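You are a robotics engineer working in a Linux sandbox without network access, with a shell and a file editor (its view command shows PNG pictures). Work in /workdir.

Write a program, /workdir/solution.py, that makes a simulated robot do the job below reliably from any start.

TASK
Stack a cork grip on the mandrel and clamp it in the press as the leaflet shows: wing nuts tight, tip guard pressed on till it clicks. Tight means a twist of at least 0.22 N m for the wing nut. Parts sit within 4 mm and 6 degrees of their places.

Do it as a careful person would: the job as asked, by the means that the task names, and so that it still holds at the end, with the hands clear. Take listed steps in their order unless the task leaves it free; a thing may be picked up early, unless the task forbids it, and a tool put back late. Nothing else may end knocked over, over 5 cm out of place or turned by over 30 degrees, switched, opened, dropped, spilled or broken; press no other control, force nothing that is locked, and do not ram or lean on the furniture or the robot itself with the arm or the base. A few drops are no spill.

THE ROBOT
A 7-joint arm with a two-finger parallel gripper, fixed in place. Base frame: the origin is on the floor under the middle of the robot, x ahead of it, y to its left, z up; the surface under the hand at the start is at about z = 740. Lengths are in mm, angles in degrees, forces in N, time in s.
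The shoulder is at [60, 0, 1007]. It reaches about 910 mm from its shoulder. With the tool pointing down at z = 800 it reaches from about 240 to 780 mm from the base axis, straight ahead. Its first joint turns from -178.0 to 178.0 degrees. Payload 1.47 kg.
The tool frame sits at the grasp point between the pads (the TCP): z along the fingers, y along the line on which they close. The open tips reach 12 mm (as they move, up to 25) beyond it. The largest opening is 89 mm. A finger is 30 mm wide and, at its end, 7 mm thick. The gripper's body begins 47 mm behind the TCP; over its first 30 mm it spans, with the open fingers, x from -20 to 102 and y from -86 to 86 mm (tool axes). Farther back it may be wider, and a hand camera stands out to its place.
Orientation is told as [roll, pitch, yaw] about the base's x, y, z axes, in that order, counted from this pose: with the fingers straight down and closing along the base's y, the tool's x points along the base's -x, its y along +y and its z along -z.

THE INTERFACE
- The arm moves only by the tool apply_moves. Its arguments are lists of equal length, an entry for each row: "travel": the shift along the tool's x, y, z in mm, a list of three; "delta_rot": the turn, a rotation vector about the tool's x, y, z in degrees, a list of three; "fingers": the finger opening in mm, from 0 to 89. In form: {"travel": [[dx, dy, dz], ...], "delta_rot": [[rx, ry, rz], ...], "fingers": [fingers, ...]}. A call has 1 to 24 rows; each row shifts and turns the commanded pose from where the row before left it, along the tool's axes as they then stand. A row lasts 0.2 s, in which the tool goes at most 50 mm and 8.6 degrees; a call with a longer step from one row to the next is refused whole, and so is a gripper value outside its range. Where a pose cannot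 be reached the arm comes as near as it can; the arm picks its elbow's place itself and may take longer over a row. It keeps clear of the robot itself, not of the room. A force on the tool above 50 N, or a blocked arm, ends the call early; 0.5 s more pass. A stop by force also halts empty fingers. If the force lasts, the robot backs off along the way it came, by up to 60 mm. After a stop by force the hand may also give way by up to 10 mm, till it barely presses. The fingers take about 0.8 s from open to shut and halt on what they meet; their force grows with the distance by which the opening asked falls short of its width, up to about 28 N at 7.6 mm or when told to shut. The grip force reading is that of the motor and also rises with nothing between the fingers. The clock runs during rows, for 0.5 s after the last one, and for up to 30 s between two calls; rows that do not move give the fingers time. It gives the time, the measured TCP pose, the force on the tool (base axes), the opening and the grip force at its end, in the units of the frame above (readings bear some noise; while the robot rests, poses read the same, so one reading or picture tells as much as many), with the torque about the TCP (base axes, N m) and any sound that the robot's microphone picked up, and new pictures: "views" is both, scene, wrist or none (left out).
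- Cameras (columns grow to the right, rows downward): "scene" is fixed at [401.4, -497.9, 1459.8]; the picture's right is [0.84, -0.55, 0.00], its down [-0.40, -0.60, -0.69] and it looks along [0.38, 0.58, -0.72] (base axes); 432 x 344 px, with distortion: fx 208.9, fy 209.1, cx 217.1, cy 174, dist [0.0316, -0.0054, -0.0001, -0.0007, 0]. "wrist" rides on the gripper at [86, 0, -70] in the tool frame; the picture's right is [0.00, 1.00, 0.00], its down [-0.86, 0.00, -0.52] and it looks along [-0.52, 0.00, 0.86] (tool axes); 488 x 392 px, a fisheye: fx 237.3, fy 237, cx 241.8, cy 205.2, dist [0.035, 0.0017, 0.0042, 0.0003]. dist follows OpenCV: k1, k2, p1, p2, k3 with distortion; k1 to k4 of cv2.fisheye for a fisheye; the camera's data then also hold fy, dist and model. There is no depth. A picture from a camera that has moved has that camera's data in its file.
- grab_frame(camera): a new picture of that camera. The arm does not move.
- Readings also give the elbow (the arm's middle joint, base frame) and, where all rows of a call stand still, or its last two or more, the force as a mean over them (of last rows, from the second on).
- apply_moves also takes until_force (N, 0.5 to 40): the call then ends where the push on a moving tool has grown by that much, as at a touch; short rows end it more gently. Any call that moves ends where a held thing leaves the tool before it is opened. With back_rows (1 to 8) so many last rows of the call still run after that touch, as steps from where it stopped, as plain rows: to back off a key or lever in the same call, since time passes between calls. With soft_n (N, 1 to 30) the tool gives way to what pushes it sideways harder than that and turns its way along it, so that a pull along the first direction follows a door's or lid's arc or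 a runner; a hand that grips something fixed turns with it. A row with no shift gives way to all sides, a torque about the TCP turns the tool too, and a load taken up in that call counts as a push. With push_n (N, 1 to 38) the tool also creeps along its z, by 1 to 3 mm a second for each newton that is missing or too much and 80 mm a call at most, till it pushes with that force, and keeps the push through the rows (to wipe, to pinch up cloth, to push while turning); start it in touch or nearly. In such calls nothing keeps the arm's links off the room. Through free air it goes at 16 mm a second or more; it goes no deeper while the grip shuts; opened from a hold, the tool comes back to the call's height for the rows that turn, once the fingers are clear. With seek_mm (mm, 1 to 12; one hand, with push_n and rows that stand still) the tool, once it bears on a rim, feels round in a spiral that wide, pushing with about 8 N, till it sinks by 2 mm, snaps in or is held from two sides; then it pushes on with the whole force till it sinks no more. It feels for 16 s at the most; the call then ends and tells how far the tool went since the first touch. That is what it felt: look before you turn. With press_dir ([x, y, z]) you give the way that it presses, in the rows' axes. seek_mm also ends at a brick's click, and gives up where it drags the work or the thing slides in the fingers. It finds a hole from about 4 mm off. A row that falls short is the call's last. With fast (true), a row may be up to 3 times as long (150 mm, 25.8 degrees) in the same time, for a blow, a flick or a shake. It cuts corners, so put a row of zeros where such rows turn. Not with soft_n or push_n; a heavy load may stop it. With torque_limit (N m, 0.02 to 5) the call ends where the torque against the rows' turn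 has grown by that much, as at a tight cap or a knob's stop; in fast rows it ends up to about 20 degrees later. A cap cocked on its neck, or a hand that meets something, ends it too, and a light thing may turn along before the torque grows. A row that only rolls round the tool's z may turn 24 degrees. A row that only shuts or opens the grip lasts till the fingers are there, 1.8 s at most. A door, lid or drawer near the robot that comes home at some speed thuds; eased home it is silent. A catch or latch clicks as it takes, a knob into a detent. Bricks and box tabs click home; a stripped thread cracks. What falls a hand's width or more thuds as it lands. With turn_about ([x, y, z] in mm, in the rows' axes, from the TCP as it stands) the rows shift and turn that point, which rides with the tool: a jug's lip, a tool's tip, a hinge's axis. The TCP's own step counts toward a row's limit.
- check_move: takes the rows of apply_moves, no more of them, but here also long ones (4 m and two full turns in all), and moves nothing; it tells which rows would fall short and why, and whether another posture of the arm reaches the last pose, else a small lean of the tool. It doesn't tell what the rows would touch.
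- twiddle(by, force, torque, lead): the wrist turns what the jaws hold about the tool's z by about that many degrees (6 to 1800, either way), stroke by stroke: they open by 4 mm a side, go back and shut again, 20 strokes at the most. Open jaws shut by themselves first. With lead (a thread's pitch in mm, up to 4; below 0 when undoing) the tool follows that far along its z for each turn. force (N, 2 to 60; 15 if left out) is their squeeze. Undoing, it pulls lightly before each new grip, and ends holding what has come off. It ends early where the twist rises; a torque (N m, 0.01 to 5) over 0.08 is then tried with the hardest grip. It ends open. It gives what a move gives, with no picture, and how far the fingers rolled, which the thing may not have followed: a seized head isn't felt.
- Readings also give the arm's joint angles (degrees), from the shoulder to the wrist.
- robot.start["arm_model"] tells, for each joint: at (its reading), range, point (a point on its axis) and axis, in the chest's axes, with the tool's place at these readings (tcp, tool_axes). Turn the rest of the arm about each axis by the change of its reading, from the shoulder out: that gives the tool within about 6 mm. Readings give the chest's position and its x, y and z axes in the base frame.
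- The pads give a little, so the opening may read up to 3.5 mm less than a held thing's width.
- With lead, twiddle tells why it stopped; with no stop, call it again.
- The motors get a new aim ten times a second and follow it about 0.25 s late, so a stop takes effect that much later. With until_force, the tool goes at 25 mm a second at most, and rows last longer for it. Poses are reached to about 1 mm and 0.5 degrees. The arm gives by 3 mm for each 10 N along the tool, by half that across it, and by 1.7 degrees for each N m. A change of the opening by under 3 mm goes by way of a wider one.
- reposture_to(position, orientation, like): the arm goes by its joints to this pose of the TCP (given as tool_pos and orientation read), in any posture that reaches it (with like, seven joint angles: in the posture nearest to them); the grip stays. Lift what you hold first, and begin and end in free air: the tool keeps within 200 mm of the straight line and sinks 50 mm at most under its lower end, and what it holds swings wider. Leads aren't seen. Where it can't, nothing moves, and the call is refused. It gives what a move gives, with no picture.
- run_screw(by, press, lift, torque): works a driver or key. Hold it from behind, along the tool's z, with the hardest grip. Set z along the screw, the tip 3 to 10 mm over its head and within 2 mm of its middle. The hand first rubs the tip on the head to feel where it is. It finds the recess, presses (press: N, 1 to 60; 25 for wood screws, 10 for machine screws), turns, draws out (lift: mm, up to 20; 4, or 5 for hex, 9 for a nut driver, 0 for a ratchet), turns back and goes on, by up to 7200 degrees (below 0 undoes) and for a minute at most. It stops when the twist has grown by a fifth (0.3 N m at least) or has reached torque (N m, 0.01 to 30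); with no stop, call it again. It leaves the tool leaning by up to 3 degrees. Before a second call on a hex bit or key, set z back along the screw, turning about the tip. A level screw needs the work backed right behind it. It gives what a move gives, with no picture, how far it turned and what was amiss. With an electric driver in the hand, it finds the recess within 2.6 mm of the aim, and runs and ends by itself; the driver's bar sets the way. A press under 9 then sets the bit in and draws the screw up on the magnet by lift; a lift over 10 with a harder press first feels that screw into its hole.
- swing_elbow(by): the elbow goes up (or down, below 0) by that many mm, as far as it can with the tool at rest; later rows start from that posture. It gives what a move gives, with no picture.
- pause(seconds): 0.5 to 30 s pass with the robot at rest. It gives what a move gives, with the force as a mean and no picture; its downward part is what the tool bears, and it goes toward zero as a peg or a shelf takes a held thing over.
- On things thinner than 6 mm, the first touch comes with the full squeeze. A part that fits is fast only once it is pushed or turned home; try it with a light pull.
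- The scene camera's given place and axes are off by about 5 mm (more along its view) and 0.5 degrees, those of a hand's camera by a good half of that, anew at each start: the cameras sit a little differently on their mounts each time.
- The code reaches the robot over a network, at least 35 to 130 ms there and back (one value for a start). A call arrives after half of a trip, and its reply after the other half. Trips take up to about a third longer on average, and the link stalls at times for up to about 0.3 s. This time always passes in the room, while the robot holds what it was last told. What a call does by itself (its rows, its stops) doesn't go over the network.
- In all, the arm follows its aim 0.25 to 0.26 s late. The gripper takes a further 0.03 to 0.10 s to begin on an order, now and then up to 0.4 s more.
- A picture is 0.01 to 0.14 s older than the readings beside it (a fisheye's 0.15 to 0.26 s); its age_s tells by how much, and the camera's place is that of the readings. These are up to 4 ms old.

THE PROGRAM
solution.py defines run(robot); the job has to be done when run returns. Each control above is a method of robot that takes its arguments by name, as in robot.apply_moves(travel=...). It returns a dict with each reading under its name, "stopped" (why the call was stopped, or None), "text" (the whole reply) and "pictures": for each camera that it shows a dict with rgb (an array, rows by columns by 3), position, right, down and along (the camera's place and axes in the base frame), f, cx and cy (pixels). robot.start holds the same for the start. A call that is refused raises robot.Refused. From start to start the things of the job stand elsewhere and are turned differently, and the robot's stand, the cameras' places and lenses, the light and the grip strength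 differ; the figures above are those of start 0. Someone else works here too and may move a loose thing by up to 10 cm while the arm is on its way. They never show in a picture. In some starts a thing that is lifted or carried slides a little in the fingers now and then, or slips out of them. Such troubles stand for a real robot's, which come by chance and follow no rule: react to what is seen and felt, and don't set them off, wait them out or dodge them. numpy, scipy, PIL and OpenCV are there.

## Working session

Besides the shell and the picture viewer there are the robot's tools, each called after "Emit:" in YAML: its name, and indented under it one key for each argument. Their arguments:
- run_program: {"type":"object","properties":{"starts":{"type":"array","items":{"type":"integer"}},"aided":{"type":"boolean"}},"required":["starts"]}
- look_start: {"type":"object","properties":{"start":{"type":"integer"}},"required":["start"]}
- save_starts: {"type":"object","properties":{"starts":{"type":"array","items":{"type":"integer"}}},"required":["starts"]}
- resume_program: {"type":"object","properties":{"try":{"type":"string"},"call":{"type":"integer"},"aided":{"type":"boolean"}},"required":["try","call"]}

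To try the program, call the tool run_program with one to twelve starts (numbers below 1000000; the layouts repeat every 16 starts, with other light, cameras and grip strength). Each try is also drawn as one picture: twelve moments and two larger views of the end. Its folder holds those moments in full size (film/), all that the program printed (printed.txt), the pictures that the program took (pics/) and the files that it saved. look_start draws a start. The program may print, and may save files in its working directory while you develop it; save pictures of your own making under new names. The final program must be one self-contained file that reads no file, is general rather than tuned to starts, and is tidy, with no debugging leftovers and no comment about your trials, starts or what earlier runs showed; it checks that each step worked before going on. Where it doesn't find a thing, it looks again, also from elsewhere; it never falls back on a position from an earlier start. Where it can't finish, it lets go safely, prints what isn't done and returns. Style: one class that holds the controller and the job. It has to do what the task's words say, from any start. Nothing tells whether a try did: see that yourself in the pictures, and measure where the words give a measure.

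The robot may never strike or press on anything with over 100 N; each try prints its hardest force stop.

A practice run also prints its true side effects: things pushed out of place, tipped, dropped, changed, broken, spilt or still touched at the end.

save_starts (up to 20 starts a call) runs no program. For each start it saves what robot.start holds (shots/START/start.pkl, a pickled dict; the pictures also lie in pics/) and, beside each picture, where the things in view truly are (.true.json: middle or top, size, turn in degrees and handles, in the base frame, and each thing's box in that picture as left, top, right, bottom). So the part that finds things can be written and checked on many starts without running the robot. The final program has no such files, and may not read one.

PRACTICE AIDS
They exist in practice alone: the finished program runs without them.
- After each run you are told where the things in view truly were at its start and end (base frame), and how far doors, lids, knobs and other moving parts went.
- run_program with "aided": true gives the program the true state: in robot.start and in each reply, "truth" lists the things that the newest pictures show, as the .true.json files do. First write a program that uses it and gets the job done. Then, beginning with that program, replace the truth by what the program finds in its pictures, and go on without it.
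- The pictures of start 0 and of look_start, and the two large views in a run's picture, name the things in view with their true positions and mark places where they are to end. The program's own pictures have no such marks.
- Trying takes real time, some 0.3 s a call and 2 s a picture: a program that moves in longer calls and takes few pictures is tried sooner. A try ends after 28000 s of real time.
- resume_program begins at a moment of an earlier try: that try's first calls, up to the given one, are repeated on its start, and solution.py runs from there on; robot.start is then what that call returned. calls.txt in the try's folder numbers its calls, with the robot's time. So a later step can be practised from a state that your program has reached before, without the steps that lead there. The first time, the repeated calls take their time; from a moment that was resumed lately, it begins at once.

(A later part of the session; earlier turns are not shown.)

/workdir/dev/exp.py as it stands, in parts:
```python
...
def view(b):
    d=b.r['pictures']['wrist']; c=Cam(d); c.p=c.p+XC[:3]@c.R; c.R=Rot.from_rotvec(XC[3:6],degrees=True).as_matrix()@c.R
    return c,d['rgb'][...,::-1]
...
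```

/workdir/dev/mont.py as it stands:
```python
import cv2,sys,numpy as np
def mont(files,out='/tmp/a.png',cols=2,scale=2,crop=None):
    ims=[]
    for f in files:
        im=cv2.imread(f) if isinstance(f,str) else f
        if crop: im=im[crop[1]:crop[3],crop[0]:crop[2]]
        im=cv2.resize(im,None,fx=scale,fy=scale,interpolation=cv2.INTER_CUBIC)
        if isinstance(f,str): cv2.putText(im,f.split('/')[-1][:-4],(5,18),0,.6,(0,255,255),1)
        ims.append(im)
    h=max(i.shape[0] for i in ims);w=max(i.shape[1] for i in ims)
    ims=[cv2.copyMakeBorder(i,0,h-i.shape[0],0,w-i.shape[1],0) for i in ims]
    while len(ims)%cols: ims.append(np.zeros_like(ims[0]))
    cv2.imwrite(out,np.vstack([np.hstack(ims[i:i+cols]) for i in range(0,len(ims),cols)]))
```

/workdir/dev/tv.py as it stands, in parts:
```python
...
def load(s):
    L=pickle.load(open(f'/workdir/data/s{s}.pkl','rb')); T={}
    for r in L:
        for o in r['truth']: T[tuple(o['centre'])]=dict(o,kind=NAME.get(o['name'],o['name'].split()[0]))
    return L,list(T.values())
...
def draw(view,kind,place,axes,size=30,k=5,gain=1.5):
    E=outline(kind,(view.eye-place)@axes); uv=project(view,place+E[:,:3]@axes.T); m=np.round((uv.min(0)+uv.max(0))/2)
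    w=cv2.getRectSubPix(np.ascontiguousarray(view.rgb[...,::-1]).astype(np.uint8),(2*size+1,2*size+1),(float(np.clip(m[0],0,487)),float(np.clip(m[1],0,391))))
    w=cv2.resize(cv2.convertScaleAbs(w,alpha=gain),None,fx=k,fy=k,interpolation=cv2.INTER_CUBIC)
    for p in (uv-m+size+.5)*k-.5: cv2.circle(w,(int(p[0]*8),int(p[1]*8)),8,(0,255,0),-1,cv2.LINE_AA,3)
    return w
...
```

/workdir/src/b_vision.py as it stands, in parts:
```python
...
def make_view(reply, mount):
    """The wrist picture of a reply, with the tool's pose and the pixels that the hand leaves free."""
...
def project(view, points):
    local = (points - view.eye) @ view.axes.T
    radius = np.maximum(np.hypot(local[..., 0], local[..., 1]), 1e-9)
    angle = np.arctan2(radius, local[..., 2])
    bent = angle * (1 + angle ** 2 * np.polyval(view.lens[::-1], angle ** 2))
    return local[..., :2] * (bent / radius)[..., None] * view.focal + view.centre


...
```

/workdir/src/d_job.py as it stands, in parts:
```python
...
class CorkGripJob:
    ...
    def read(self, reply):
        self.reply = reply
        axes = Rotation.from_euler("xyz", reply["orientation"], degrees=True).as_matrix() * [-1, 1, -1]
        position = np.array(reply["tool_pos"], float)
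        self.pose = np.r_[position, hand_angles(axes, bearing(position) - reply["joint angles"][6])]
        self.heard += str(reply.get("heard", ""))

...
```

```bash
cd /workdir; cat src/c_plan.py src/e_debug.py dev/tv.py
```

```text
# ---------------------------------------------------------------- planning

def rod_points(radius, low, high, spacing=8.0):
    """Points on an upright cylinder."""
    around = radius * level(np.linspace(0, 360, int(4 + radius), endpoint=False))
    heights = np.linspace(high, low, 1 + int((high - low) / spacing))
    return (around + heights[:, None, None] * UP).reshape(-1, 3)


def surface(part):
    """Points on those faces of a part that the hand could run into."""
    if part.kind == "press":
        points = [lattice((-85, -35, 25), (85, 35, 25), (25, 8, 1)), lattice((-115, -35, 7), (115, 35, 7), (32, 8, 1))]
        points += [rod_points(4, 25, POST_TOP - TABLE, 14) + [x, 0, 0] for x in (-POST_SPACING, POST_SPACING)]
    elif part.kind == "holder":
        points = [lattice((-20, -20, 15), (20, 20, HOLDER_HEIGHT), (7, 7, 2)), lattice((-40, -20, 7), (40, 20, 7), (12, 6, 1))]
    elif part.kind == "bar":
        points = [lattice((-82, -20, 5), (82, 20, 15), (24, 3, 2))]
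    elif part.kind == "nut":
        points = [rod_points(8, 10, 10), lattice((-19.5, -1.7, 12), (19.5, 1.7, 19), (7, 2, 2))]
    elif part.kind == "mandrel":
        points = [rod_points(4, 20, MANDREL_LENGTH + 4, 16)]
    else:
        points = [rod_points(WIDTH[part.kind] / 2, 4, HEIGHT[part.kind])]
    return part.place + np.vstack(points) @ part.axes.T


def assembly(press, count):
    """Points on the press with the first `count` parts of the job in place."""
    points, height = [surface(press)], BASE_TOP
    for kind in ORDER[:count]:
        part = Record(kind=kind, place=np.r_[press.place[:2], TABLE if kind == "mandrel" else height], axes=press.axes)
        if kind == "nut":
            points += [part.place + press.axes[:, 0] * x + rod_points(19.5, 12, 22) for x in (-POST_SPACING, POST_SPACING)]
        else:
            points.append(surface(part))
            height += HEIGHT.get(kind, 0)
    return np.vstack(points)


def wrist_and_elbow(poses):
    """Where the arm's wrist and the back end of its forearm are for these hand poses, elbow up."""
    along = hand_axes(poses)[..., 2]
    forearm = (poses[:, :3] - SHOULDER) * [1, 1, 0]
    for _ in range(3):
        across = forearm - along * (forearm * along).sum(-1, keepdims=True)
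        wrist = poses[:, :3] - 246.8 * along - 76 * across / norm(across)[:, None]
        distance = norm(wrist - SHOULDER)[:, None]
        out = (wrist - SHOULDER) / distance
        over = UP - out * out[:, 2:]
        inner = np.clip((FOREARM ** 2 + distance ** 2 - UPPER_ARM ** 2) / (2 * FOREARM * distance), -1, 1)
        slope = np.arccos(inner) + np.arcsin(77.5 / FOREARM)
        forearm = out * np.cos(slope) - over / norm(over)[:, None] * np.sin(slope)
    return wrist, wrist - FOREARM * forearm


def overreach(poses):
    """By how much these poses are too far away for the arm."""
    return norm(wrist_and_elbow(poses)[0] - SHOULDER) - 638


def clearance(poses, gap, points, load=None):
    """The room left around the fingers, hand and arm at each pose; 1 is ample, 0 is touching."""
    axes, boxes = hand_axes(poses), hand_boxes(gap)
    ample = [14] * 4 + [5] * 4 + [8] * 4
    if load is not None:
        boxes, ample = np.vstack([boxes, [load]]), ample + [8]
    wrist, elbow = wrist_and_elbow(poses)
    local = ((points - poses[:, None, :3]) @ axes).astype(np.float32)
    room = [norm(np.maximum(np.maximum(low - local, local - high), 0)).min(1) / want
            for (low, high), want in zip(boxes.astype(np.float32), ample)]
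    tall = points[points[:, 2] > TABLE + 60]
    flange = poses[:, :3] - 180 * axes[..., 2]
    for start, end, radius in ((flange, flange - 85 * axes[..., 2], 42), (flange - 67 * axes[..., 2], wrist, 50),
                               (wrist, elbow, 51)):
        way, offsets = (end - start)[:, None], tall - start[:, None]
        part = np.clip((offsets * way).sum(-1) / (way ** 2).sum(-1), 0, 1)
        room.append((norm(offsets - part[..., None] * way).min(1, initial=999) - radius) / 22)
    return np.min(room, 0)


def grasp_pose(part, angles, width):
    """The pose with these angles in which the fingertips reach down both sides of the part."""
    axes, tip = hand_axes(np.r_[0, 0, 0, angles]), fingertip(width)
    corners = lattice((-15, -width / 2 - 7.5, tip), (15, width / 2 + 7.5, tip), (2, 2, 1)) @ axes.T
    corner = np.sign(angles[1]) * max(0, 15 - 2 / max(np.tan(np.radians(abs(angles[1]))), 1e-3))
    position = part.place - axes @ [-corner, 0, tip]
    position[2] = part.place[2] + dict(guard=4.0, long=5.0).get(part.kind, 1.6) - corners[:, 2].min()
    return np.r_[position, angles]


def lifted(pose, height):
    return pose + np.r_[0, 0, height, 0, 0, 0]


def aloft(pose):
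    """The pose at travelling height over this one, drawn in if the arm cannot reach it."""
    pose = np.r_[pose[:2], max(TRAVEL_Z, pose[2]), pose[3:]]
    for _ in range(3):
        pose[:3] -= 1.1 * max(0, overreach(pose[None])[0]) * level(bearing(pose - np.r_[SHOULDER, 0, 0, 0]))
    return pose


def grasp_choices(part):
    """The ways to take a part: its cost, the hand's angles, the width gripped and the opening before."""
    outward, yaw = bearing(part.place), bearing(part.axes[:, 0])
    if part.kind == "bar":
        ways = [(abs(roll) * 4, yaw + side, roll, 40) for side in (0, 180) for roll in (0, -5, 5, -10, 10, -14, 14)]
    elif part.kind == "nut":
        ways = [(abs(skew) * 0.6, yaw + side + skew, 0, 16) for side in (0, 180) for skew in range(-24, 25, 8)]
        ways += [(25 + abs(skew), yaw + side + skew, 0, 39) for side in (90, 270) for skew in range(-16, 17, 8)]
    else:
        ways = [(0, outward + swing, 0, WIDTH[part.kind]) for swing in range(-150, 151, 10)]
    for cost, heading, roll, width in ways:
        swing = wrap(heading - outward)
        if abs(swing) <= 155:
            for tilt in (-14, -7, 0, 6, 12, 17, 21, 25, 29, 33, 37, 41, 45):
                for spare in (14, 8):
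                    yield (cost + 0.04 * abs(swing) + 0.25 * abs(tilt) + 0.006 * tilt ** 2 + 14 - spare,
                           np.array([outward + swing, tilt, roll]), width, width + spare)


def plan_grasp(part, points):
    """The cheapest grasp of a part that the arm reaches and that keeps clear of the points, or None."""
    points = points[(norm((points - part.place)[:, :2]) < 170) | (points[:, 2] > TABLE + 40)]
    points = points[norm((points - part.place)[:, :2]) < 520]
    choices = sorted(grasp_choices(part), key=lambda choice: choice[0])
    poses = np.array([grasp_pose(part, angles, width) for _, angles, width, _ in choices])
    reached = np.maximum(overreach(poses), overreach(lifted(poses, LOOK_HEIGHT))) <= 0
    best = None
    for (cost, _, width, opening), pose in zip(np.array(choices, object)[reached], poses[reached]):
        if best and cost >= best.cost:
            break
        room = clearance(pose[None], opening, points)[0]
        if room > 0.2 and (not best or cost + 100 * (1 - min(room, 1)) < best.cost):
            path = np.linspace(lifted(pose, LOOK_HEIGHT), aloft(pose), 6)
            load = [(-85, -20, 0), (85, 20, 30)] if part.kind == "bar" else None
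            room = min(room, clearance(lifted(pose, 12)[None], opening, points)[0],
                       clearance(lifted(pose, 30)[None], opening, points)[0], clearance(path, opening, points, load).min())
            cost += 100 * (1 - min(room, 1))
            if room > 0.2 and (not best or cost < best.cost):
                best = Record(part=part, pose=pose, width=width, opening=opening, cost=cost, room=room)
    return best



# ======== debug wrapper (development only)
import pickle, time, sys, traceback
np.set_printoptions(precision=1, suppress=True, linewidth=200)
LOG = open("log.txt", "w", buffering=1); JOB = []; FITS = []; T0 = time.time()
def log(*a): print(f"{JOB[0].reply['t']:7.1f}" if JOB else "", *a, file=LOG)
NAME = {'steel mandrel': 'mandrel', 'press bar': 'bar', 'wing nut': 'nut', 'tip guard': 'guard', 'cork grip leaflet': 'leaflet'}
def true_near(kind, p):
    T = [o for o in JOB[0].reply.get('truth', []) if NAME.get(o['name'], o['name'].split()[0]) == {'tip': 'mandrel'}.get(kind, kind)]
    if not T: return None
    o = min(T, key=lambda o: norm(np.array(o['centre']) - p)); return (o['centre'], o['foot_top_z'], o['yaw'], o['tilt'])
_fit = fit
def fit(views, kind, place, axes, span, frame=np.eye(3), held=False):
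    r = _fit(views, kind, place, axes, span, frame, held); who = sys._getframe(1).f_code.co_name
    if len(views) == 1 and who not in ('sharpen', '<dictcomp>'):
        rv = Rotation.from_matrix(r[1] @ axes.T).as_rotvec(degrees=True) @ frame; tr = true_near(kind, r[0])
        log('  fit', who, kind, r[0], 'd', (r[0] - place) @ frame, rv, 's %.2f' % r[2], 'true', tr)
        FITS.append(dict(who=who, kind=kind, place=place, axes=axes, span=span, frame=frame, held=held, out=r, true=tr, placed=JOB[0].placed, mount=JOB[0].mount,
                         reply={k: v for k, v in JOB[0].reply.items() if k != 'text'}))
        pickle.dump(FITS[-1], open(f"fit{len(FITS):03d}.pkl", "wb"))
    return r
_send = CorkGripJob.send
def send(self, rows, goal, **k):
    who = [f.name for f in traceback.extract_stack()[:-1] if f.name not in ('move', 'travel', 'look', 'spin', 'fingers', 'wrapped', '<listcomp>')][-1]
    try: return _send(self, rows, goal, **k)
    finally:
        r = self.reply; extra = [str(v)[:60] for key, v in r.items() if key == 'heard' or 'reach' in key]
        log('     ', who, len(rows), self.pose, 'err', (self.pose - goal), 'F', r['force'], 'Tz', r['torque'][2], 'gap', r['finger_gap'], 'foot' if self.held else '', self.foot() if self.held else '', (r['stopped'] or '')[:70], *extra)
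CorkGripJob.send = send
def trace(name):
    f = getattr(CorkGripJob, name)
    def wrapped(self, *a, **k):
        log('>', name, *[(x.part.kind, x.pose, x.width, x.opening, round(x.room, 1)) if hasattr(x, 'part') else x for x in a if not callable(x)], 'real', round(time.time() - T0))
        try: r = f(self, *a, **k)
        except RuntimeError as e: log('! ', name, e); raise
        if name == 'survey': log('parts', self.mount, [(p.kind, p.place[:2].round().tolist()) for p in self.parts])
        if r is not None: log('<', name, r)
        return r
    setattr(CorkGripJob, name, wrapped)
for _n in ('attempt', 'survey', 'take', 'put_down', 'feel_in', 'tighten', 'run_down', 'let_go'): trace(_n)
def run(robot):
    JOB.append(CorkGripJob(robot)); JOB[0].run(); print('real', round(time.time() - T0))
import pickle,sys,time,numpy as np
np.set_printoptions(precision=2,suppress=True,linewidth=200)
exec(open('/workdir/src/a_head.py').read()+open('/workdir/src/b_vision.py').read()+open('/workdir/src/c_plan.py').read())
NAME={'steel mandrel':'mandrel','press bar':'bar','wing nut':'nut','tip guard':'guard','cork grip leaflet':'leaflet'}
def load(s):
    L=pickle.load(open(f'/workdir/data/s{s}.pkl','rb')); T={}
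    for r in L:
        for o in r['truth']: T[tuple(o['centre'])]=dict(o,kind=NAME.get(o['name'],o['name'].split()[0]))
    return L,list(T.values())
def near(T,p): return min(T,key=lambda o:norm(np.array(o['centre'][:2])-p[:2]))
def draw(view,kind,place,axes,size=30,k=5,gain=1.5):
    E=outline(kind,(view.eye-place)@axes); uv=project(view,place+E[:,:3]@axes.T); m=np.round((uv.min(0)+uv.max(0))/2)
    w=cv2.getRectSubPix(np.ascontiguousarray(view.rgb[...,::-1]).astype(np.uint8),(2*size+1,2*size+1),(float(np.clip(m[0],0,487)),float(np.clip(m[1],0,391))))
    w=cv2.resize(cv2.convertScaleAbs(w,alpha=gain),None,fx=k,fy=k,interpolation=cv2.INTER_CUBIC)
    for p in (uv-m+size+.5)*k-.5: cv2.circle(w,(int(p[0]*8),int(p[1]*8)),8,(0,255,0),-1,cv2.LINE_AA,3)
    return w
sys.path.insert(0,'/workdir/dev')
from mont import mont
```

```bash
cd /workdir; ls runs | tail -8; grep -n -E "attempt|check_hold|! |feel_in (True|False)|ring_sits|mandrel_stands|bar_sits|nut_sits" runs/026_start1/log.txt | grep -v "^[0-9]*: *[0-9.]* *check_hold [0-9]" | cut -c1-230 | head -120
```

```text
024_start5
024_start8
024_start9
025_start12
026_start0
026_start1
026_start12
026_start8
1:    3.9 > attempt finding the parts real 3
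14:   28.8 > attempt fetching parts real 50
15:   28.8 > attempt mandrel real 52
25:   52.6   fit check_hold mandrel [601.4  -1.7 774.5] d [ 0.3 -0.   0. ] [0. 0. 0.] s 0.48 true ([602.0, -2.0, 880.0], [774.0, 986.0], 90.0, 0)
31:   59.0 < feel_in True
35:   65.2   fit mandrel_stands tip [602.4 -17.3 955. ] d [2.6 2.9 0. ] [0. 0. 0.] s 0.79 true ([601.0, -18.0, 849.0], [743.0, 955.0], 90.0, 1)
36:   65.2 > attempt black real 91
48:   80.3   fit check_hold black [600.6 -17.2 974.8] d [-1.5  0.6  1. ] [ 0. -2.  0.] s 0.86 true ([602.0, -17.0, 982.0], [976.0, 989.0], 165.0, 0)
54:   86.8 < feel_in True
58:   91.3   fit ring_sits tip [599.7 -24.1 955. ] d [-0.  -3.9  0. ] [0. 0. 0.] s 0.78 true ([600.0, -22.0, 849.0], [743.0, 955.0], 91.0, 1)
59:   91.3   fit ring_sits black [600.6 -20.1 767.2] d [0.9 0.  2.2] [0. 0. 0.] s 0.76 true ([600.0, -20.0, 771.0], [765.0, 778.0], 174.0, 0)
60:   91.3 > attempt red real 130
71:  105.1   fit check_hold red [599.  -24.2 976.4] d [-1.6  0.6  1.4] [-0.   1.1 -0. ] s 1.00 true ([601.0, -24.0, 984.0], [978.0, 991.0], 161.0, 0)
77:  112.6 < feel_in True
81:  117.3   fit ring_sits tip [599.  -21.2 955. ] d [-0.8 -1.   0. ] [0. 0. 0.] s 0.78 true ([600.0, -20.0, 849.0], [743.0, 955.0], 91.0, 0)
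82:  117.3   fit ring_sits red [601.7 -20.  781.3] d [1.9 0.2 3.6] [0. 0. 0.] s 0.82 true ([600.0, -20.0, 784.0], [778.0, 790.0], 176.0, 0)
83:  117.3 > attempt plain real 167
95:  130.3   fit check_hold plain [597.5 -21.  976.7] d [-1.2  0.6  0.5] [ 0.  -1.9 -0. ] s 0.86 true ([599.0, -21.0, 984.0], [977.0, 990.0], 24.0, 0)
99:  134.0 < feel_in True
103:  138.5   fit ring_sits tip [598.9 -20.6 955. ] d [-0.9 -0.5  0. ] [0. 0. 0.] s 0.78 true ([600.0, -20.0, 849.0], [743.0, 955.0], 90.0, 0)
104:  138.5   fit ring_sits plain [599.8 -19.6 788.4] d [-0.   0.6 -2. ] [0. 0. 0.] s 0.65 true ([600.0, -20.0, 797.0], [790.0, 803.0], 16.0, 0)
105:  138.5 > attempt plain real 195
117:  152.3   fit check_hold plain [597.7 -22.5 975.6] d [-1.2  0.6  1. ] [ 0.  -1.5  0. ] s 0.85 true ([600.0, -22.0, 983.0], [976.0, 990.0], -166.0, 1)
123:  158.9 < feel_in True
127:  163.5   fit ring_sits tip [599.7 -20.1 955. ] d [-0.1  0.1  0. ] [0. 0. 0.] s 0.78 true ([600.0, -20.0, 849.0], [743.0, 955.0], 91.0, 0)
128:  163.5   fit ring_sits plain [600.9 -19.8 803.4] d [1.1 0.4 0.3] [0. 0. 0.] s 0.59 true ([600.0, -20.0, 809.0], [803.0, 816.0], -157.0, 0)
129:  163.5 > attempt long real 233
141:  176.0   fit check_hold long [598.7 -21.  977.2] d [-0.2  0.5 -0.3] [-0.  -0.7 -0. ] s 0.86 true ([599.0, -20.0, 990.0], [977.0, 1003.0], 68.0, 0)
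145:  180.0 < feel_in True
149:  184.5   fit ring_sits tip [600.4 -20.3 955. ] d [ 0.7 -0.2  0. ] [0. 0. 0.] s 0.78 true ([600.0, -20.0, 849.0], [743.0, 955.0], 91.0, 0)
150:  184.5   fit ring_sits long [601.6 -20.  819.4] d [1.9 0.2 3.6] [0. 0. 0.] s 0.58 true ([601.0, -20.0, 828.0], [816.0, 841.0], 88.0, 0)
151:  184.5 > attempt green real 261
163:  199.8   fit check_hold green [599.4 -20.7 976. ] d [-1.3  0.5  0.3] [-0. -2. -0.] s 0.85 true ([601.0, -20.0, 983.0], [977.0, 989.0], -77.0, 0)
171:  209.6 < feel_in True
175:  214.4   fit ring_sits tip [599.3 -21.3 955. ] d [-0.4 -1.2  0. ] [0. 0. 0.] s 0.77 true ([600.0, -20.0, 849.0], [743.0, 955.0], 91.0, 0)
176:  214.4   fit ring_sits green [599.8 -21.1 840. ] d [-0.  -1.  -1.2] [0. 0. 0.] s 0.70 true ([600.0, -20.0, 847.0], [841.0, 854.0], -66.0, 0)
177:  214.4 > attempt long real 308
189:  229.3   fit check_hold long [599.2 -20.7 979.4] d [ 0.8  0.6 -1.5] [-0.  -0.3 -0. ] s 0.79 true ([599.0, -20.0, 991.0], [978.0, 1003.0], 52.0, 0)
199:  241.4 < feel_in True
203:  246.7   fit ring_sits tip [599.3 -20.1 955. ] d [-0.4  0.1  0. ] [0. 0. 0.] s 0.79 true ([600.0, -20.0, 849.0], [743.0, 955.0], 90.0, 0)
204:  246.7   fit ring_sits long [601.  -20.  857.5] d [1.2 0.2 3.6] [0. 0. 0.] s 0.65 true ([600.0, -20.0, 866.0], [853.0, 879.0], 43.0, 0)
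205:  246.7 > attempt plain real 361
217:  260.3   fit check_hold plain [596.7 -20.6 975.3] d [-2.2  0.6  1.1] [-0.  -1.4 -0. ] s 0.87 true ([599.0, -20.0, 983.0], [976.0, 989.0], -53.0, 0)
225:  270.6 < feel_in True
229:  275.3   fit ring_sits tip [599.7 -20.1 955. ] d [-0.1  0.   0. ] [0. 0. 0.] s 0.77 true ([600.0, -20.0, 849.0], [743.0, 955.0], 90.0, 0)
230:  275.3   fit ring_sits plain [601.2 -20.  882.9] d [1.5 0.1 3.6] [0. 0. 0.] s 0.61 true ([600.0, -20.0, 885.0], [879.0, 892.0], -45.0, 0)
231:  275.3 > attempt red real 428
243:  290.3   fit check_hold red [597.5 -20.2 980.3] d [-1.6  0.6 -3. ] [ 0.  -1.9  0. ] s 0.98 true ([599.0, -19.0, 988.0], [982.0, 995.0], 14.0, 0)
247:  294.3 < feel_in True
251:  299.1   fit ring_sits tip [605.6 -20.  955. ] d [5.8 0.1 0. ] [0. 0. 0.] s 0.79 true ([600.0, -20.0, 849.0], [743.0, 955.0], 91.0, 0)
252:  299.1   fit ring_sits red [599.3 -19.8 892.1] d [-0.4  0.3  0.1] [0. 0. 0.] s 0.85 true ([600.0, -20.0, 898.0], [892.0, 904.0], 13.0, 0)
253:  299.1 > attempt black real 487
265:  311.5   fit check_hold black [606.2 -20.  975. ] d [0.1 0.6 0.1] [-0.   1.8 -0. ] s 0.85 true ([607.0, -19.0, 982.0], [975.0, 988.0], -24.0, 0)
282:  331.2 < feel_in False
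284:  332.3   fit check_hold black [605.8 -20.4 977.7] d [0.  0.6 0.2] [-0.   1.6 -0. ] s 0.85 true ([607.0, -20.0, 984.0], [978.0, 991.0], -24.0, 0)
301:  351.9 < feel_in False
303:  353.1   fit check_hold black [605.9 -20.5 976.3] d [ 0.3  0.6 -0.1] [-0.   1.2  0. ] s 0.85 true ([607.0, -20.0, 983.0], [976.0, 989.0], -23.0, 1)
320:  372.3 < feel_in False
352:  422.4   fit check_hold black [603.  -20.6 976.1] d [-2.1  0.6  1.4] [-0. -2. -0.] s 0.87 true ([606.0, -20.0, 984.0], [978.0, 991.0], -33.0, 0)
369:  441.2 < feel_in False
371:  442.4   fit check_hold black [602.7 -21.4 976.5] d [-2.2  0.6  1.4] [ 0. -2.  0.] s 0.86 true ([605.0, -21.0, 985.0], [978.0, 991.0], -34.0, 0)
388:  461.6 < feel_in False
390:  462.8   fit check_hold black [603.5 -19.9 975.9] d [-1.9  0.6  1.1] [ 0.  -1.9 -0. ] s 0.86 true ([606.0, -20.0, 984.0], [977.0, 990.0], -33.0, 0)
407:  482.2 < feel_in False
438:  531.9   fit check_hold black [603.8 -21.1 975.8] d [-1.3  0.6  1.1] [ 0.  -1.1  0. ] s 0.83 true ([606.0, -21.0, 983.0], [977.0, 990.0], -44.0, 0)
455:  550.9 < feel_in False
457:  552.0   fit check_hold black [604.5 -20.9 975.6] d [-1.3  0.6  1.2] [-0.  -1.4 -0. ] s 0.85 true ([607.0, -20.0, 983.0], [976.0, 989.0], -45.0, 0)
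474:  571.0 < feel_in False
476:  572.2   fit check_hold black [604.9 -21.7 975.4] d [-1.3  0.6  1.2] [ 0.  -1.2 -0. ] s 0.84 true ([607.0, -21.0, 983.0], [976.0, 989.0], -44.0, 0)
493:  590.9 < feel_in False
524:  640.7   fit check_hold black [604.3 -20.3 975.4] d [-1.5  0.6  1.1] [ 0.  -1.3 -0. ] s 0.84 true ([606.0, -20.0, 983.0], [977.0, 989.0], -54.0, 0)
541:  659.6 < feel_in False
543:  660.7   fit check_hold black [605.2 -20.4 975.5] d [-1.3  0.6  0.9] [-0.  -1.4 -0. ] s 0.85 true ([607.0, -20.0, 983.0], [977.0, 989.0], -54.0, 0)
560:  680.1 < feel_in False
562:  681.2   fit check_hold black [603.5 -20.6 976.2] d [-1.4  0.6  1. ] [-0.  -2.2 -0. ] s 0.85 true ([606.0, -20.0, 984.0], [977.0, 990.0], -53.0, 1)
579:  700.2 < feel_in False
611:  750.1   fit check_hold black [603.3 -20.3 975.4] d [-1.8  0.6  1. ] [-0.  -1.7  0. ] s 0.84 true ([605.0, -20.0, 983.0], [977.0, 989.0], -63.0, 0)
628:  768.9 < feel_in False
630:  770.0   fit check_hold black [604.3 -20.8 976.2] d [-1.7  0.6  0.9] [-0.  -1.2  0. ] s 0.85 true ([606.0, -20.0, 984.0], [977.0, 990.0], -63.0, 0)
647:  789.5 < feel_in False
649:  790.7   fit check_hold black [603.3 -20.3 976.4] d [-2.   0.6  1.3] [-0.  -1.8 -0. ] s 0.85 true ([606.0, -20.0, 984.0], [978.0, 991.0], -63.0, 0)
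666:  809.6 < feel_in False
697:  859.2   fit check_hold black [604.2 -20.2 976.1] d [-1.6  0.6  0.8] [ 0.  -1.3  0. ] s 0.84 true ([606.0, -20.0, 984.0], [977.0, 990.0], -74.0, 0)
714:  878.1 < feel_in False
716:  879.2   fit check_hold black [604.9 -20.3 976. ] d [-1.3  0.6  0.6] [ 0.  -1.6  0. ] s 0.85 true ([607.0, -20.0, 983.0], [977.0, 990.0], -74.0, 0)
733:  898.9 < feel_in False
735:  900.0   fit check_hold black [604.2 -20.5 975.7] d [-1.4  0.6  0.7] [-0.  -1.5 -0. ] s 0.85 true ([606.0, -20.0, 983.0], [977.0, 990.0], -74.0, 0)
752:  919.4 < feel_in False
761:  929.1 !  attempt black failed
```

```bash
cd /workdir; for s in 0 8 12; do echo == $s; grep -E "attempt|fit (ring_sits|mandrel_stands) tip|! |feel_in (False)|bar_sits|nut_sits|check_hold (nut|bar|mandrel)" runs/026_start$s/log.txt | cut -c1-170 | awk '{$1=$1};1' | grep -v "> attempt \(plain\|red\|long\|green\)" | head -50; done
```

```text
== 0
3.5 > attempt finding the parts real 2
28.3 > attempt fetching parts real 52
28.3 > attempt mandrel real 53
52.3 fit check_hold mandrel [599.5 48.1 774.4] d [-0.5 0.2 0. ] [0. 0. 0.] s 0.51 true ([600.0, 48.0, 880.0], [774.0, 986.0], 90.0, 0)
62.5 fit mandrel_stands tip [603.4 32. 955. ] d [3.6 1.9 0. ] [0. 0. 0.] s 0.73 true ([602.0, 31.0, 849.0], [743.0, 955.0], 90.0, 1)
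62.5 > attempt black real 88
89.2 fit ring_sits tip [603.6 31.2 955. ] d [3.8 1.1 0. ] [0. 0. 0.] s 0.73 true ([602.0, 31.0, 849.0], [743.0, 955.0], 90.0, 1)
128.1 fit ring_sits tip [603.7 30.4 955. ] d [3.8 0.3 0. ] [0. 0. 0.] s 0.75 true ([602.0, 31.0, 849.0], [743.0, 955.0], 90.0, 1)
149.8 fit ring_sits tip [600. 30.7 955. ] d [0.2 0.6 0. ] [0. 0. 0.] s 0.73 true ([600.0, 31.0, 849.0], [743.0, 955.0], 90.0, 0)
172.6 fit ring_sits tip [599.7 29.6 955. ] d [-0.1 -0.5 0. ] [0. 0. 0.] s 0.76 true ([600.0, 30.0, 849.0], [743.0, 955.0], 90.0, 0)
197.1 fit ring_sits tip [598.7 29.2 955. ] d [-1.1 -0.9 0. ] [0. 0. 0.] s 0.78 true ([600.0, 30.0, 849.0], [743.0, 955.0], 90.0, 0)
221.2 fit ring_sits tip [600.9 30.4 955. ] d [1.1 0.3 0. ] [0. 0. 0.] s 0.75 true ([601.0, 31.0, 849.0], [743.0, 955.0], 90.0, 0)
245.0 fit ring_sits tip [599.8 29.7 955. ] d [-0. -0.4 0. ] [0. 0. 0.] s 0.75 true ([600.0, 30.0, 849.0], [743.0, 955.0], 90.0, 0)
269.6 fit ring_sits tip [600. 29.7 955. ] d [ 0.2 -0.4 0. ] [0. 0. 0.] s 0.76 true ([600.0, 30.0, 849.0], [743.0, 955.0], 90.0, 0)
297.8 fit ring_sits tip [606.3 29.5 955. ] d [ 6.5 -0.6 0. ] [0. 0. 0.] s 0.77 true ([600.0, 30.0, 849.0], [743.0, 955.0], 90.0, 0)
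297.8 > attempt black real 473
333.1 < feel_in False
353.4 < feel_in False
374.6 < feel_in False
443.5 < feel_in False
464.6 < feel_in False
485.3 < feel_in False
556.9 fit ring_sits tip [599.6 29.5 955. ] d [-0.2 -0.6 0. ] [0. 0. 0.] s 0.72 true ([600.0, 30.0, 849.0], [743.0, 955.0], 91.0, 0)
556.9 > attempt bar real 1273
570.4 fit check_hold bar [600.2 29.2 976.8] d [-0.8 0.6 0.6] [ 0. -0.3 0. ] s 0.89 true ([600.0, 30.0, 985.0], [977.0, 992.0], 90.0, 0)
584.5 fit bar_sits bar [600.1 30.1 915.6] d [ 0.3 -0. -1.8] [ 0. 0. -0.] s 0.74 true ([600.0, 30.0, 924.0], [916.0, 931.0], 90.0, 0)
584.5 > attempt nut real 1357
598.2 fit check_hold nut [596.1 89.6 961.6] d [-4.2 0.6 5.7] [ 0. 1.4 -0. ] s 0.86 true ([600.0, 90.0, 977.0], [967.0, 987.0], 0.0, 0)
608.5 fit nut_sits nut [598.6 91.9 941.6] d [-1.3 1.8 1.9] [ 0. 0. -36.3] s 0.51 true ([615.0, 93.0, 944.0], [922.0, 966.0], -12.0, 45)
608.5 > attempt nut real 1400
625.3 fit check_hold nut [592.9 -29.3 954.1] d [-9.5 0.6 9. ] [-0. -3. -0.] s 0.90 true ([599.0, -29.0, 976.0], [965.0, 986.0], 0.0, 0)
635.2 fit nut_sits nut [598.3 -29.3 940.7] d [-1.5 0.6 1. ] [ 0. 0. -37.] s 0.41 true ([615.0, 93.0, 943.0], [921.0, 965.0], -12.0, 45)
635.2 > attempt tightening real 1460
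673.8 ! run_down the fingers did not close on a nut's wings
714.0 ! run_down the fingers did not close on a nut's wings
754.8 ! run_down the fingers did not close on a nut's wings
795.7 ! run_down the fingers did not close on a nut's wings
836.4 ! run_down the fingers did not close on a nut's wings
878.4 ! run_down the fingers did not close on a nut's wings
881.0 ! attempt tightening failed
== 8
3.6 > attempt finding the parts real 2
29.4 > attempt fetching parts real 49
60.0 > attempt mandrel real 83
78.4 fit check_hold mandrel [599.1 47.3 773.3] d [-1.5 0. 0. ] [0. 0. 0.] s 0.46 true ([600.0, 48.0, 879.0], [773.0, 985.0], 89.0, 0)
89.2 fit mandrel_stands tip [603.5 29.3 955. ] d [ 3.4 -0.7 0. ] [0. 0. 0.] s 0.70 true ([602.0, 30.0, 849.0], [743.0, 955.0], 89.0, 1)
89.2 > attempt black real 118
113.6 fit ring_sits tip [601.2 30.2 955. ] d [1.2 0.2 0. ] [0. 0. 0.] s 0.71 true ([601.0, 30.0, 849.0], [743.0, 955.0], 89.0, 1)
150.5 < feel_in False
173.2 < feel_in False
200.5 fit ring_sits tip [599.4 29.6 955. ] d [-0.7 -0.3 0. ] [0. 0. 0.] s 0.71 true ([600.0, 30.0, 849.0], [743.0, 955.0], 89.0, 0)
225.8 fit ring_sits tip [599.7 29.6 955. ] d [-0.4 -0.4 0. ] [0. 0. 0.] s 0.71 true ([600.0, 30.0, 849.0], [743.0, 955.0], 89.0, 0)
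255.5 fit ring_sits tip [599.6 29.7 955. ] d [-0.5 -0.2 0. ] [0. 0. 0.] s 0.73 true ([600.0, 30.0, 849.0], [743.0, 955.0], 89.0, 0)
284.2 fit ring_sits tip [599.9 29.8 955. ] d [-0.2 -0.2 0. ] [0. 0. 0.] s 0.69 true ([600.0, 30.0, 849.0], [743.0, 955.0], 89.0, 0)
311.9 fit ring_sits tip [599.3 29.1 955. ] d [-0.8 -0.8 0. ] [0. 0. 0.] s 0.75 true ([600.0, 30.0, 849.0], [743.0, 955.0], 89.0, 0)
340.1 fit ring_sits tip [599.7 29.6 955. ] d [-0.4 -0.3 0. ] [0. 0. 0.] s 0.73 true ([600.0, 30.0, 849.0], [743.0, 955.0], 89.0, 0)
368.6 fit ring_sits tip [599.7 29.6 955. ] d [-0.4 -0.4 0. ] [0. 0. 0.] s 0.72 true ([600.0, 30.0, 849.0], [743.0, 955.0], 89.0, 0)
395.9 fit ring_sits tip [599.8 29.9 955. ] d [-0.3 -0.1 0. ] [0. 0. 0.] s 0.74 true ([600.0, 30.0, 849.0], [743.0, 955.0], 89.0, 0)
395.9 > attempt black real 646
425.0 fit ring_sits tip [600.8 29.7 955. ] d [ 0.8 -0.3 0. ] [0. 0. 0.] s 0.69 true ([601.0, 30.0, 849.0], [743.0, 955.0], 89.0, 0)
425.0 > attempt bar real 738
440.8 fit check_hold bar [600.2 29.6 978.2] d [-0.2 0.6 -0.5] [-0. 0.1 -0. ] s 0.81 true ([601.0, 30.0, 985.0], [977.0, 993.0], 89.0, 1)
455.4 fit bar_sits bar [600.3 29.3 915.9] d [ 0.2 -0.7 -1.5] [ 0. 0. -0.] s 0.69 true ([600.0, 30.0, 924.0], [916.0, 931.0], 90.0, 0)
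455.4 > attempt nut real 874
469.0 fit check_hold nut [599.7 88.4 964.1] d [-0.9 0.6 2. ] [-0. 1.5 -0. ] s 0.84 true ([600.0, 89.0, 976.0], [966.0, 986.0], 179.0, 0)
478.9 fit nut_sits nut [601.1 88.8 940.5] d [ 0.9 -1.1 0.8] [ 0. 0. -4.7] s 0.75 true ([600.0, 90.0, 950.0], [940.0, 960.0], 174.0, 0)
478.9 > attempt nut real 916
492.4 fit check_hold nut [598.6 -29.8 963.8] d [-1.5 0.6 2.1] [ 0. 0.3 -0. ] s 0.86 true ([600.0, -29.0, 976.0], [966.0, 986.0], -180.0, 0)
502.4 fit nut_sits nut [598.1 -28.8 937.9] d [-1.8 1.3 -1.8] [0. 0. 1.5] s 0.73 true ([596.0, -30.0, 951.0], [939.0, 963.0], -180.0, 6)
502.4 > attempt tightening real 958
594.4 ! run_down the fingers did not close on a nut's wings
636.9 ! run_down the fingers did not close on a nut's wings
679.8 ! run_down the fingers did not close on a nut's wings
722.7 ! run_down the fingers did not close on a nut's wings
765.8 ! run_down the fingers did not close on a nut's wings
808.5 ! run_down the fingers did not close on a nut's wings
811.5 ! attempt tightening failed
== 12
3.5 > attempt finding the parts real 3
28.9 > attempt fetching parts real 52
28.9 > attempt mandrel real 53
53.1 fit check_hold mandrel [649.6 -0.9 775. ] d [-0.8 0.3 0. ] [0. 0. 0.] s 0.52 true ([651.0, -1.0, 881.0], [775.0, 987.0], 90.0, 0)
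66.0 fit mandrel_stands tip [651.5 -18.8 955. ] d [1.5 0.9 0. ] [0. 0. 0.] s 0.78 true ([651.0, -19.0, 849.0], [743.0, 955.0], 89.0, 1)
66.0 > attempt black real 93
90.0 fit ring_sits tip [649.8 -20.2 955. ] d [-0.2 -0.5 0. ] [0. 0. 0.] s 0.78 true ([650.0, -20.0, 849.0], [743.0, 955.0], 89.0, 0)
117.2 fit ring_sits tip [649.9 -19.6 955. ] d [-0.2 0.2 0. ] [0. 0. 0.] s 0.79 true ([650.0, -20.0, 849.0], [743.0, 955.0], 89.0, 0)
141.3 fit ring_sits tip [650.1 -19.7 955. ] d [0.1 0. 0. ] [0. 0. 0.] s 0.77 true ([650.0, -20.0, 849.0], [743.0, 955.0], 89.0, 0)
165.9 fit ring_sits tip [649.7 -19.4 955. ] d [-0.4 0.3 0. ] [0. 0. 0.] s 0.75 true ([650.0, -20.0, 849.0], [743.0, 955.0], 89.0, 0)
188.6 fit ring_sits tip [650.1 -19.4 955. ] d [0.1 0.3 0. ] [0. 0. 0.] s 0.78 true ([650.0, -20.0, 849.0], [743.0, 955.0], 89.0, 0)
210.5 fit ring_sits tip [650. -19.6 955. ] d [-0.1 0.1 0. ] [0. 0. 0.] s 0.79 true ([650.0, -20.0, 849.0], [743.0, 955.0], 89.0, 0)
237.5 fit ring_sits tip [649.8 -19.2 955. ] d [-0.2 0.5 0. ] [0. 0. 0.] s 0.79 true ([650.0, -20.0, 849.0], [743.0, 955.0], 89.0, 0)
259.4 fit ring_sits tip [649.8 -19.5 955. ] d [-0.2 0.2 0. ] [0. 0. 0.] s 0.81 true ([650.0, -20.0, 849.0], [743.0, 955.0], 89.0, 0)
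283.1 fit ring_sits tip [650.1 -19.5 955. ] d [0.1 0.2 0. ] [0. 0. 0.] s 0.80 true ([650.0, -20.0, 849.0], [743.0, 955.0], 89.0, 0)
283.1 > attempt black real 429
314.0 fit ring_sits tip [649.8 -19.6 955. ] d [-0.2 0.1 0. ] [0. 0. 0.] s 0.75 true ([650.0, -20.0, 849.0], [743.0, 955.0], 89.0, 0)
314.0 > attempt bar real 511
349.5 fit check_hold bar [649.9 -19.6 976.6] d [-0.2 -0.1 0.5] [ 0. -0.2 0. ] s 0.94 true ([650.0, -20.0, 984.0], [977.0, 992.0], 90.0, 0)
363.8 fit bar_sits bar [649.4 -19.7 914.5] d [-0.7 0. -2.9] [0. 0. 0.2] s 0.76 true ([650.0, -20.0, 924.0], [916.0, 931.0], 90.0, 0)
363.8 > attempt nut real 625
379.5 fit check_hold nut [640.8 41.4 959.2] d [-9. 0. 9.6] [-0. -5.3 0. ] s 0.94 true ([650.0, 42.0, 979.0], [969.0, 989.0], -180.0, 0)
389.6 fit nut_sits nut [648.2 38.8 941. ] d [-1.7 -1.5 1.3] [ 0. 0. 33.1] s 0.37 true ([740.0, -107.0, 746.0], [734.0, 758.0], 13.0, 120)
389.6 > attempt nut real 674
403.6 fit check_hold nut [641.4 -80.2 956.6] d [-8.5 0. 9.5] [-0. 0.5 -0. ] s 0.95 true ([649.0, -80.0, 976.0], [966.0, 986.0], -180.0, 0)
413.7 fit nut_sits nut [648.4 -77.9 941.2] d [-1.8 1.8 1.5] [ 0. 0. -32.5] s 0.39 true ([745.0, -111.0, 746.0], [734.0, 758.0], 11.0, 120)
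413.7 > attempt tightening real 721
417.3 ! run_down the fingers did not close on a nut's wings
454.6 ! run_down the fingers did not close on a nut's wings
493.9 ! run_down the fingers did not close on a nut's wings
532.7 ! run_down the fingers did not close on a nut's wings
570.3 ! run_down the fingers did not close on a nut's wings
607.6 ! run_down the fingers did not close on a nut's wings
610.4 ! attempt tightening failed
```

```bash
cd /workdir; cat > dev/fv.py <<'EOF'
exec(open('/workdir/dev/tv.py').read())
import glob
def fits(run):
    return [dict(pickle.load(open(f,'rb')),file=f) for f in sorted(glob.glob(f'/workdir/runs/{run}/fit*.pkl'))]
def vw(F): return make_view(F['reply'],F['mount'])
def crop(view,p,size=40,k=4,gain=1.3):
    m=np.round(project(view,np.array(p,float)))
    w=cv2.getRectSubPix(np.ascontiguousarray(view.rgb[...,::-1]).astype(np.uint8),(2*size+1,2*size+1),(float(np.clip(m[0],0,487)),float(np.clip(m[1],0,391))))
    return cv2.resize(cv2.convertScaleAbs(w,alpha=gain),None,fx=k,fy=k,interpolation=cv2.INTER_CUBIC)
EOF
cat > /tmp/t.py <<'EOF'
exec(open('/workdir/dev/fv.py').read())
I=[]
for r in ('026_start1','026_start0'):
  L=[F for F in fits(r) if F['kind']=='tip']
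  for F in [L[0],L[1],L[5],L[8],L[9]]:
    v=vw(F); I.append(draw(v,'tip',F['out'][0],F['out'][1],size=36,k=4,gain=1.3)); print(F['placed'],F['out'][0],v.eye)
mont(I,5,1)
EOF
python3 /tmp/t.py
```

```text
0 [602.36 -17.28 955.  ] [ 664.36  -20.59 1086.68]
1 [599.74 -24.06 955.  ] [ 664.75  -19.05 1085.31]
5 [600.44 -20.31 955.  ] [ 664.09  -23.12 1087.32]
8 [599.68 -20.12 955.  ] [ 664.47  -19.53 1085.16]
9 [605.55 -20.05 955.  ] [ 664.32  -20.46 1086.95]
0 [603.41  31.96 955.  ] [ 666.05   31.36 1098.28]
1 [603.62  31.17 955.  ] [ 667.09   30.57 1097.24]
5 [598.74  29.21 955.  ] [ 667.96   31.13 1097.27]
8 [600.05  29.73 955.  ] [ 668.91   30.97 1098.23]
9 [606.31  29.53 955.  ] [ 667.45   30.74 1098.44]Traceback (most recent call last):
  File "/tmp/t.py", line 7, in <module>
    mont(I,5,1)
    ~~~~^^^^^^^
  File "/workdir/dev/mont.py", line 13, in mont
    cv2.imwrite(out,np.vstack([np.hstack(ims[i:i+cols]) for i in range(0,len(ims),cols)]))
    ~~~~~~~~~~~^^^^^^^^^^^^^^^^^^^^^^^^^^^^^^^^^^^^^^^^^^^^^^^^^^^^^^^^^^^^^^^^^^^^^^^^^^^
cv2.error: OpenCV(4.12.0) :-1: error: (-5:Bad argument) in function 'imwrite'
> Overload resolution failed:
>  - Expected 'filename' to be a str or path-like object
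>  - Expected 'filename' to be a str or path-like object
```

```bash
cd /workdir; cat dev/mont.py; sed -i 's/mont(I,5,1)/mont(I,cols=5)/' /tmp/t.py; python3 /tmp/t.py >/dev/null
```

```text
import cv2,sys,numpy as np
def mont(files,out='/tmp/a.png',cols=2,scale=2,crop=None):
    ims=[]
    for f in files:
        im=cv2.imread(f) if isinstance(f,str) else f
        if crop: im=im[crop[1]:crop[3],crop[0]:crop[2]]
        im=cv2.resize(im,None,fx=scale,fy=scale,interpolation=cv2.INTER_CUBIC)
        if isinstance(f,str): cv2.putText(im,f.split('/')[-1][:-4],(5,18),0,.6,(0,255,255),1)
        ims.append(im)
    h=max(i.shape[0] for i in ims);w=max(i.shape[1] for i in ims)
    ims=[cv2.copyMakeBorder(i,0,h-i.shape[0],0,w-i.shape[1],0) for i in ims]
    while len(ims)%cols: ims.append(np.zeros_like(ims[0]))
    cv2.imwrite(out,np.vstack([np.hstack(ims[i:i+cols]) for i in range(0,len(ims),cols)]))
```

```bash
cd /workdir; sed -i 's/mont(I,cols=5)/mont(I,cols=5,scale=1)/' /tmp/t.py; python3 /tmp/t.py >/dev/null
```

```text
(no output)
```

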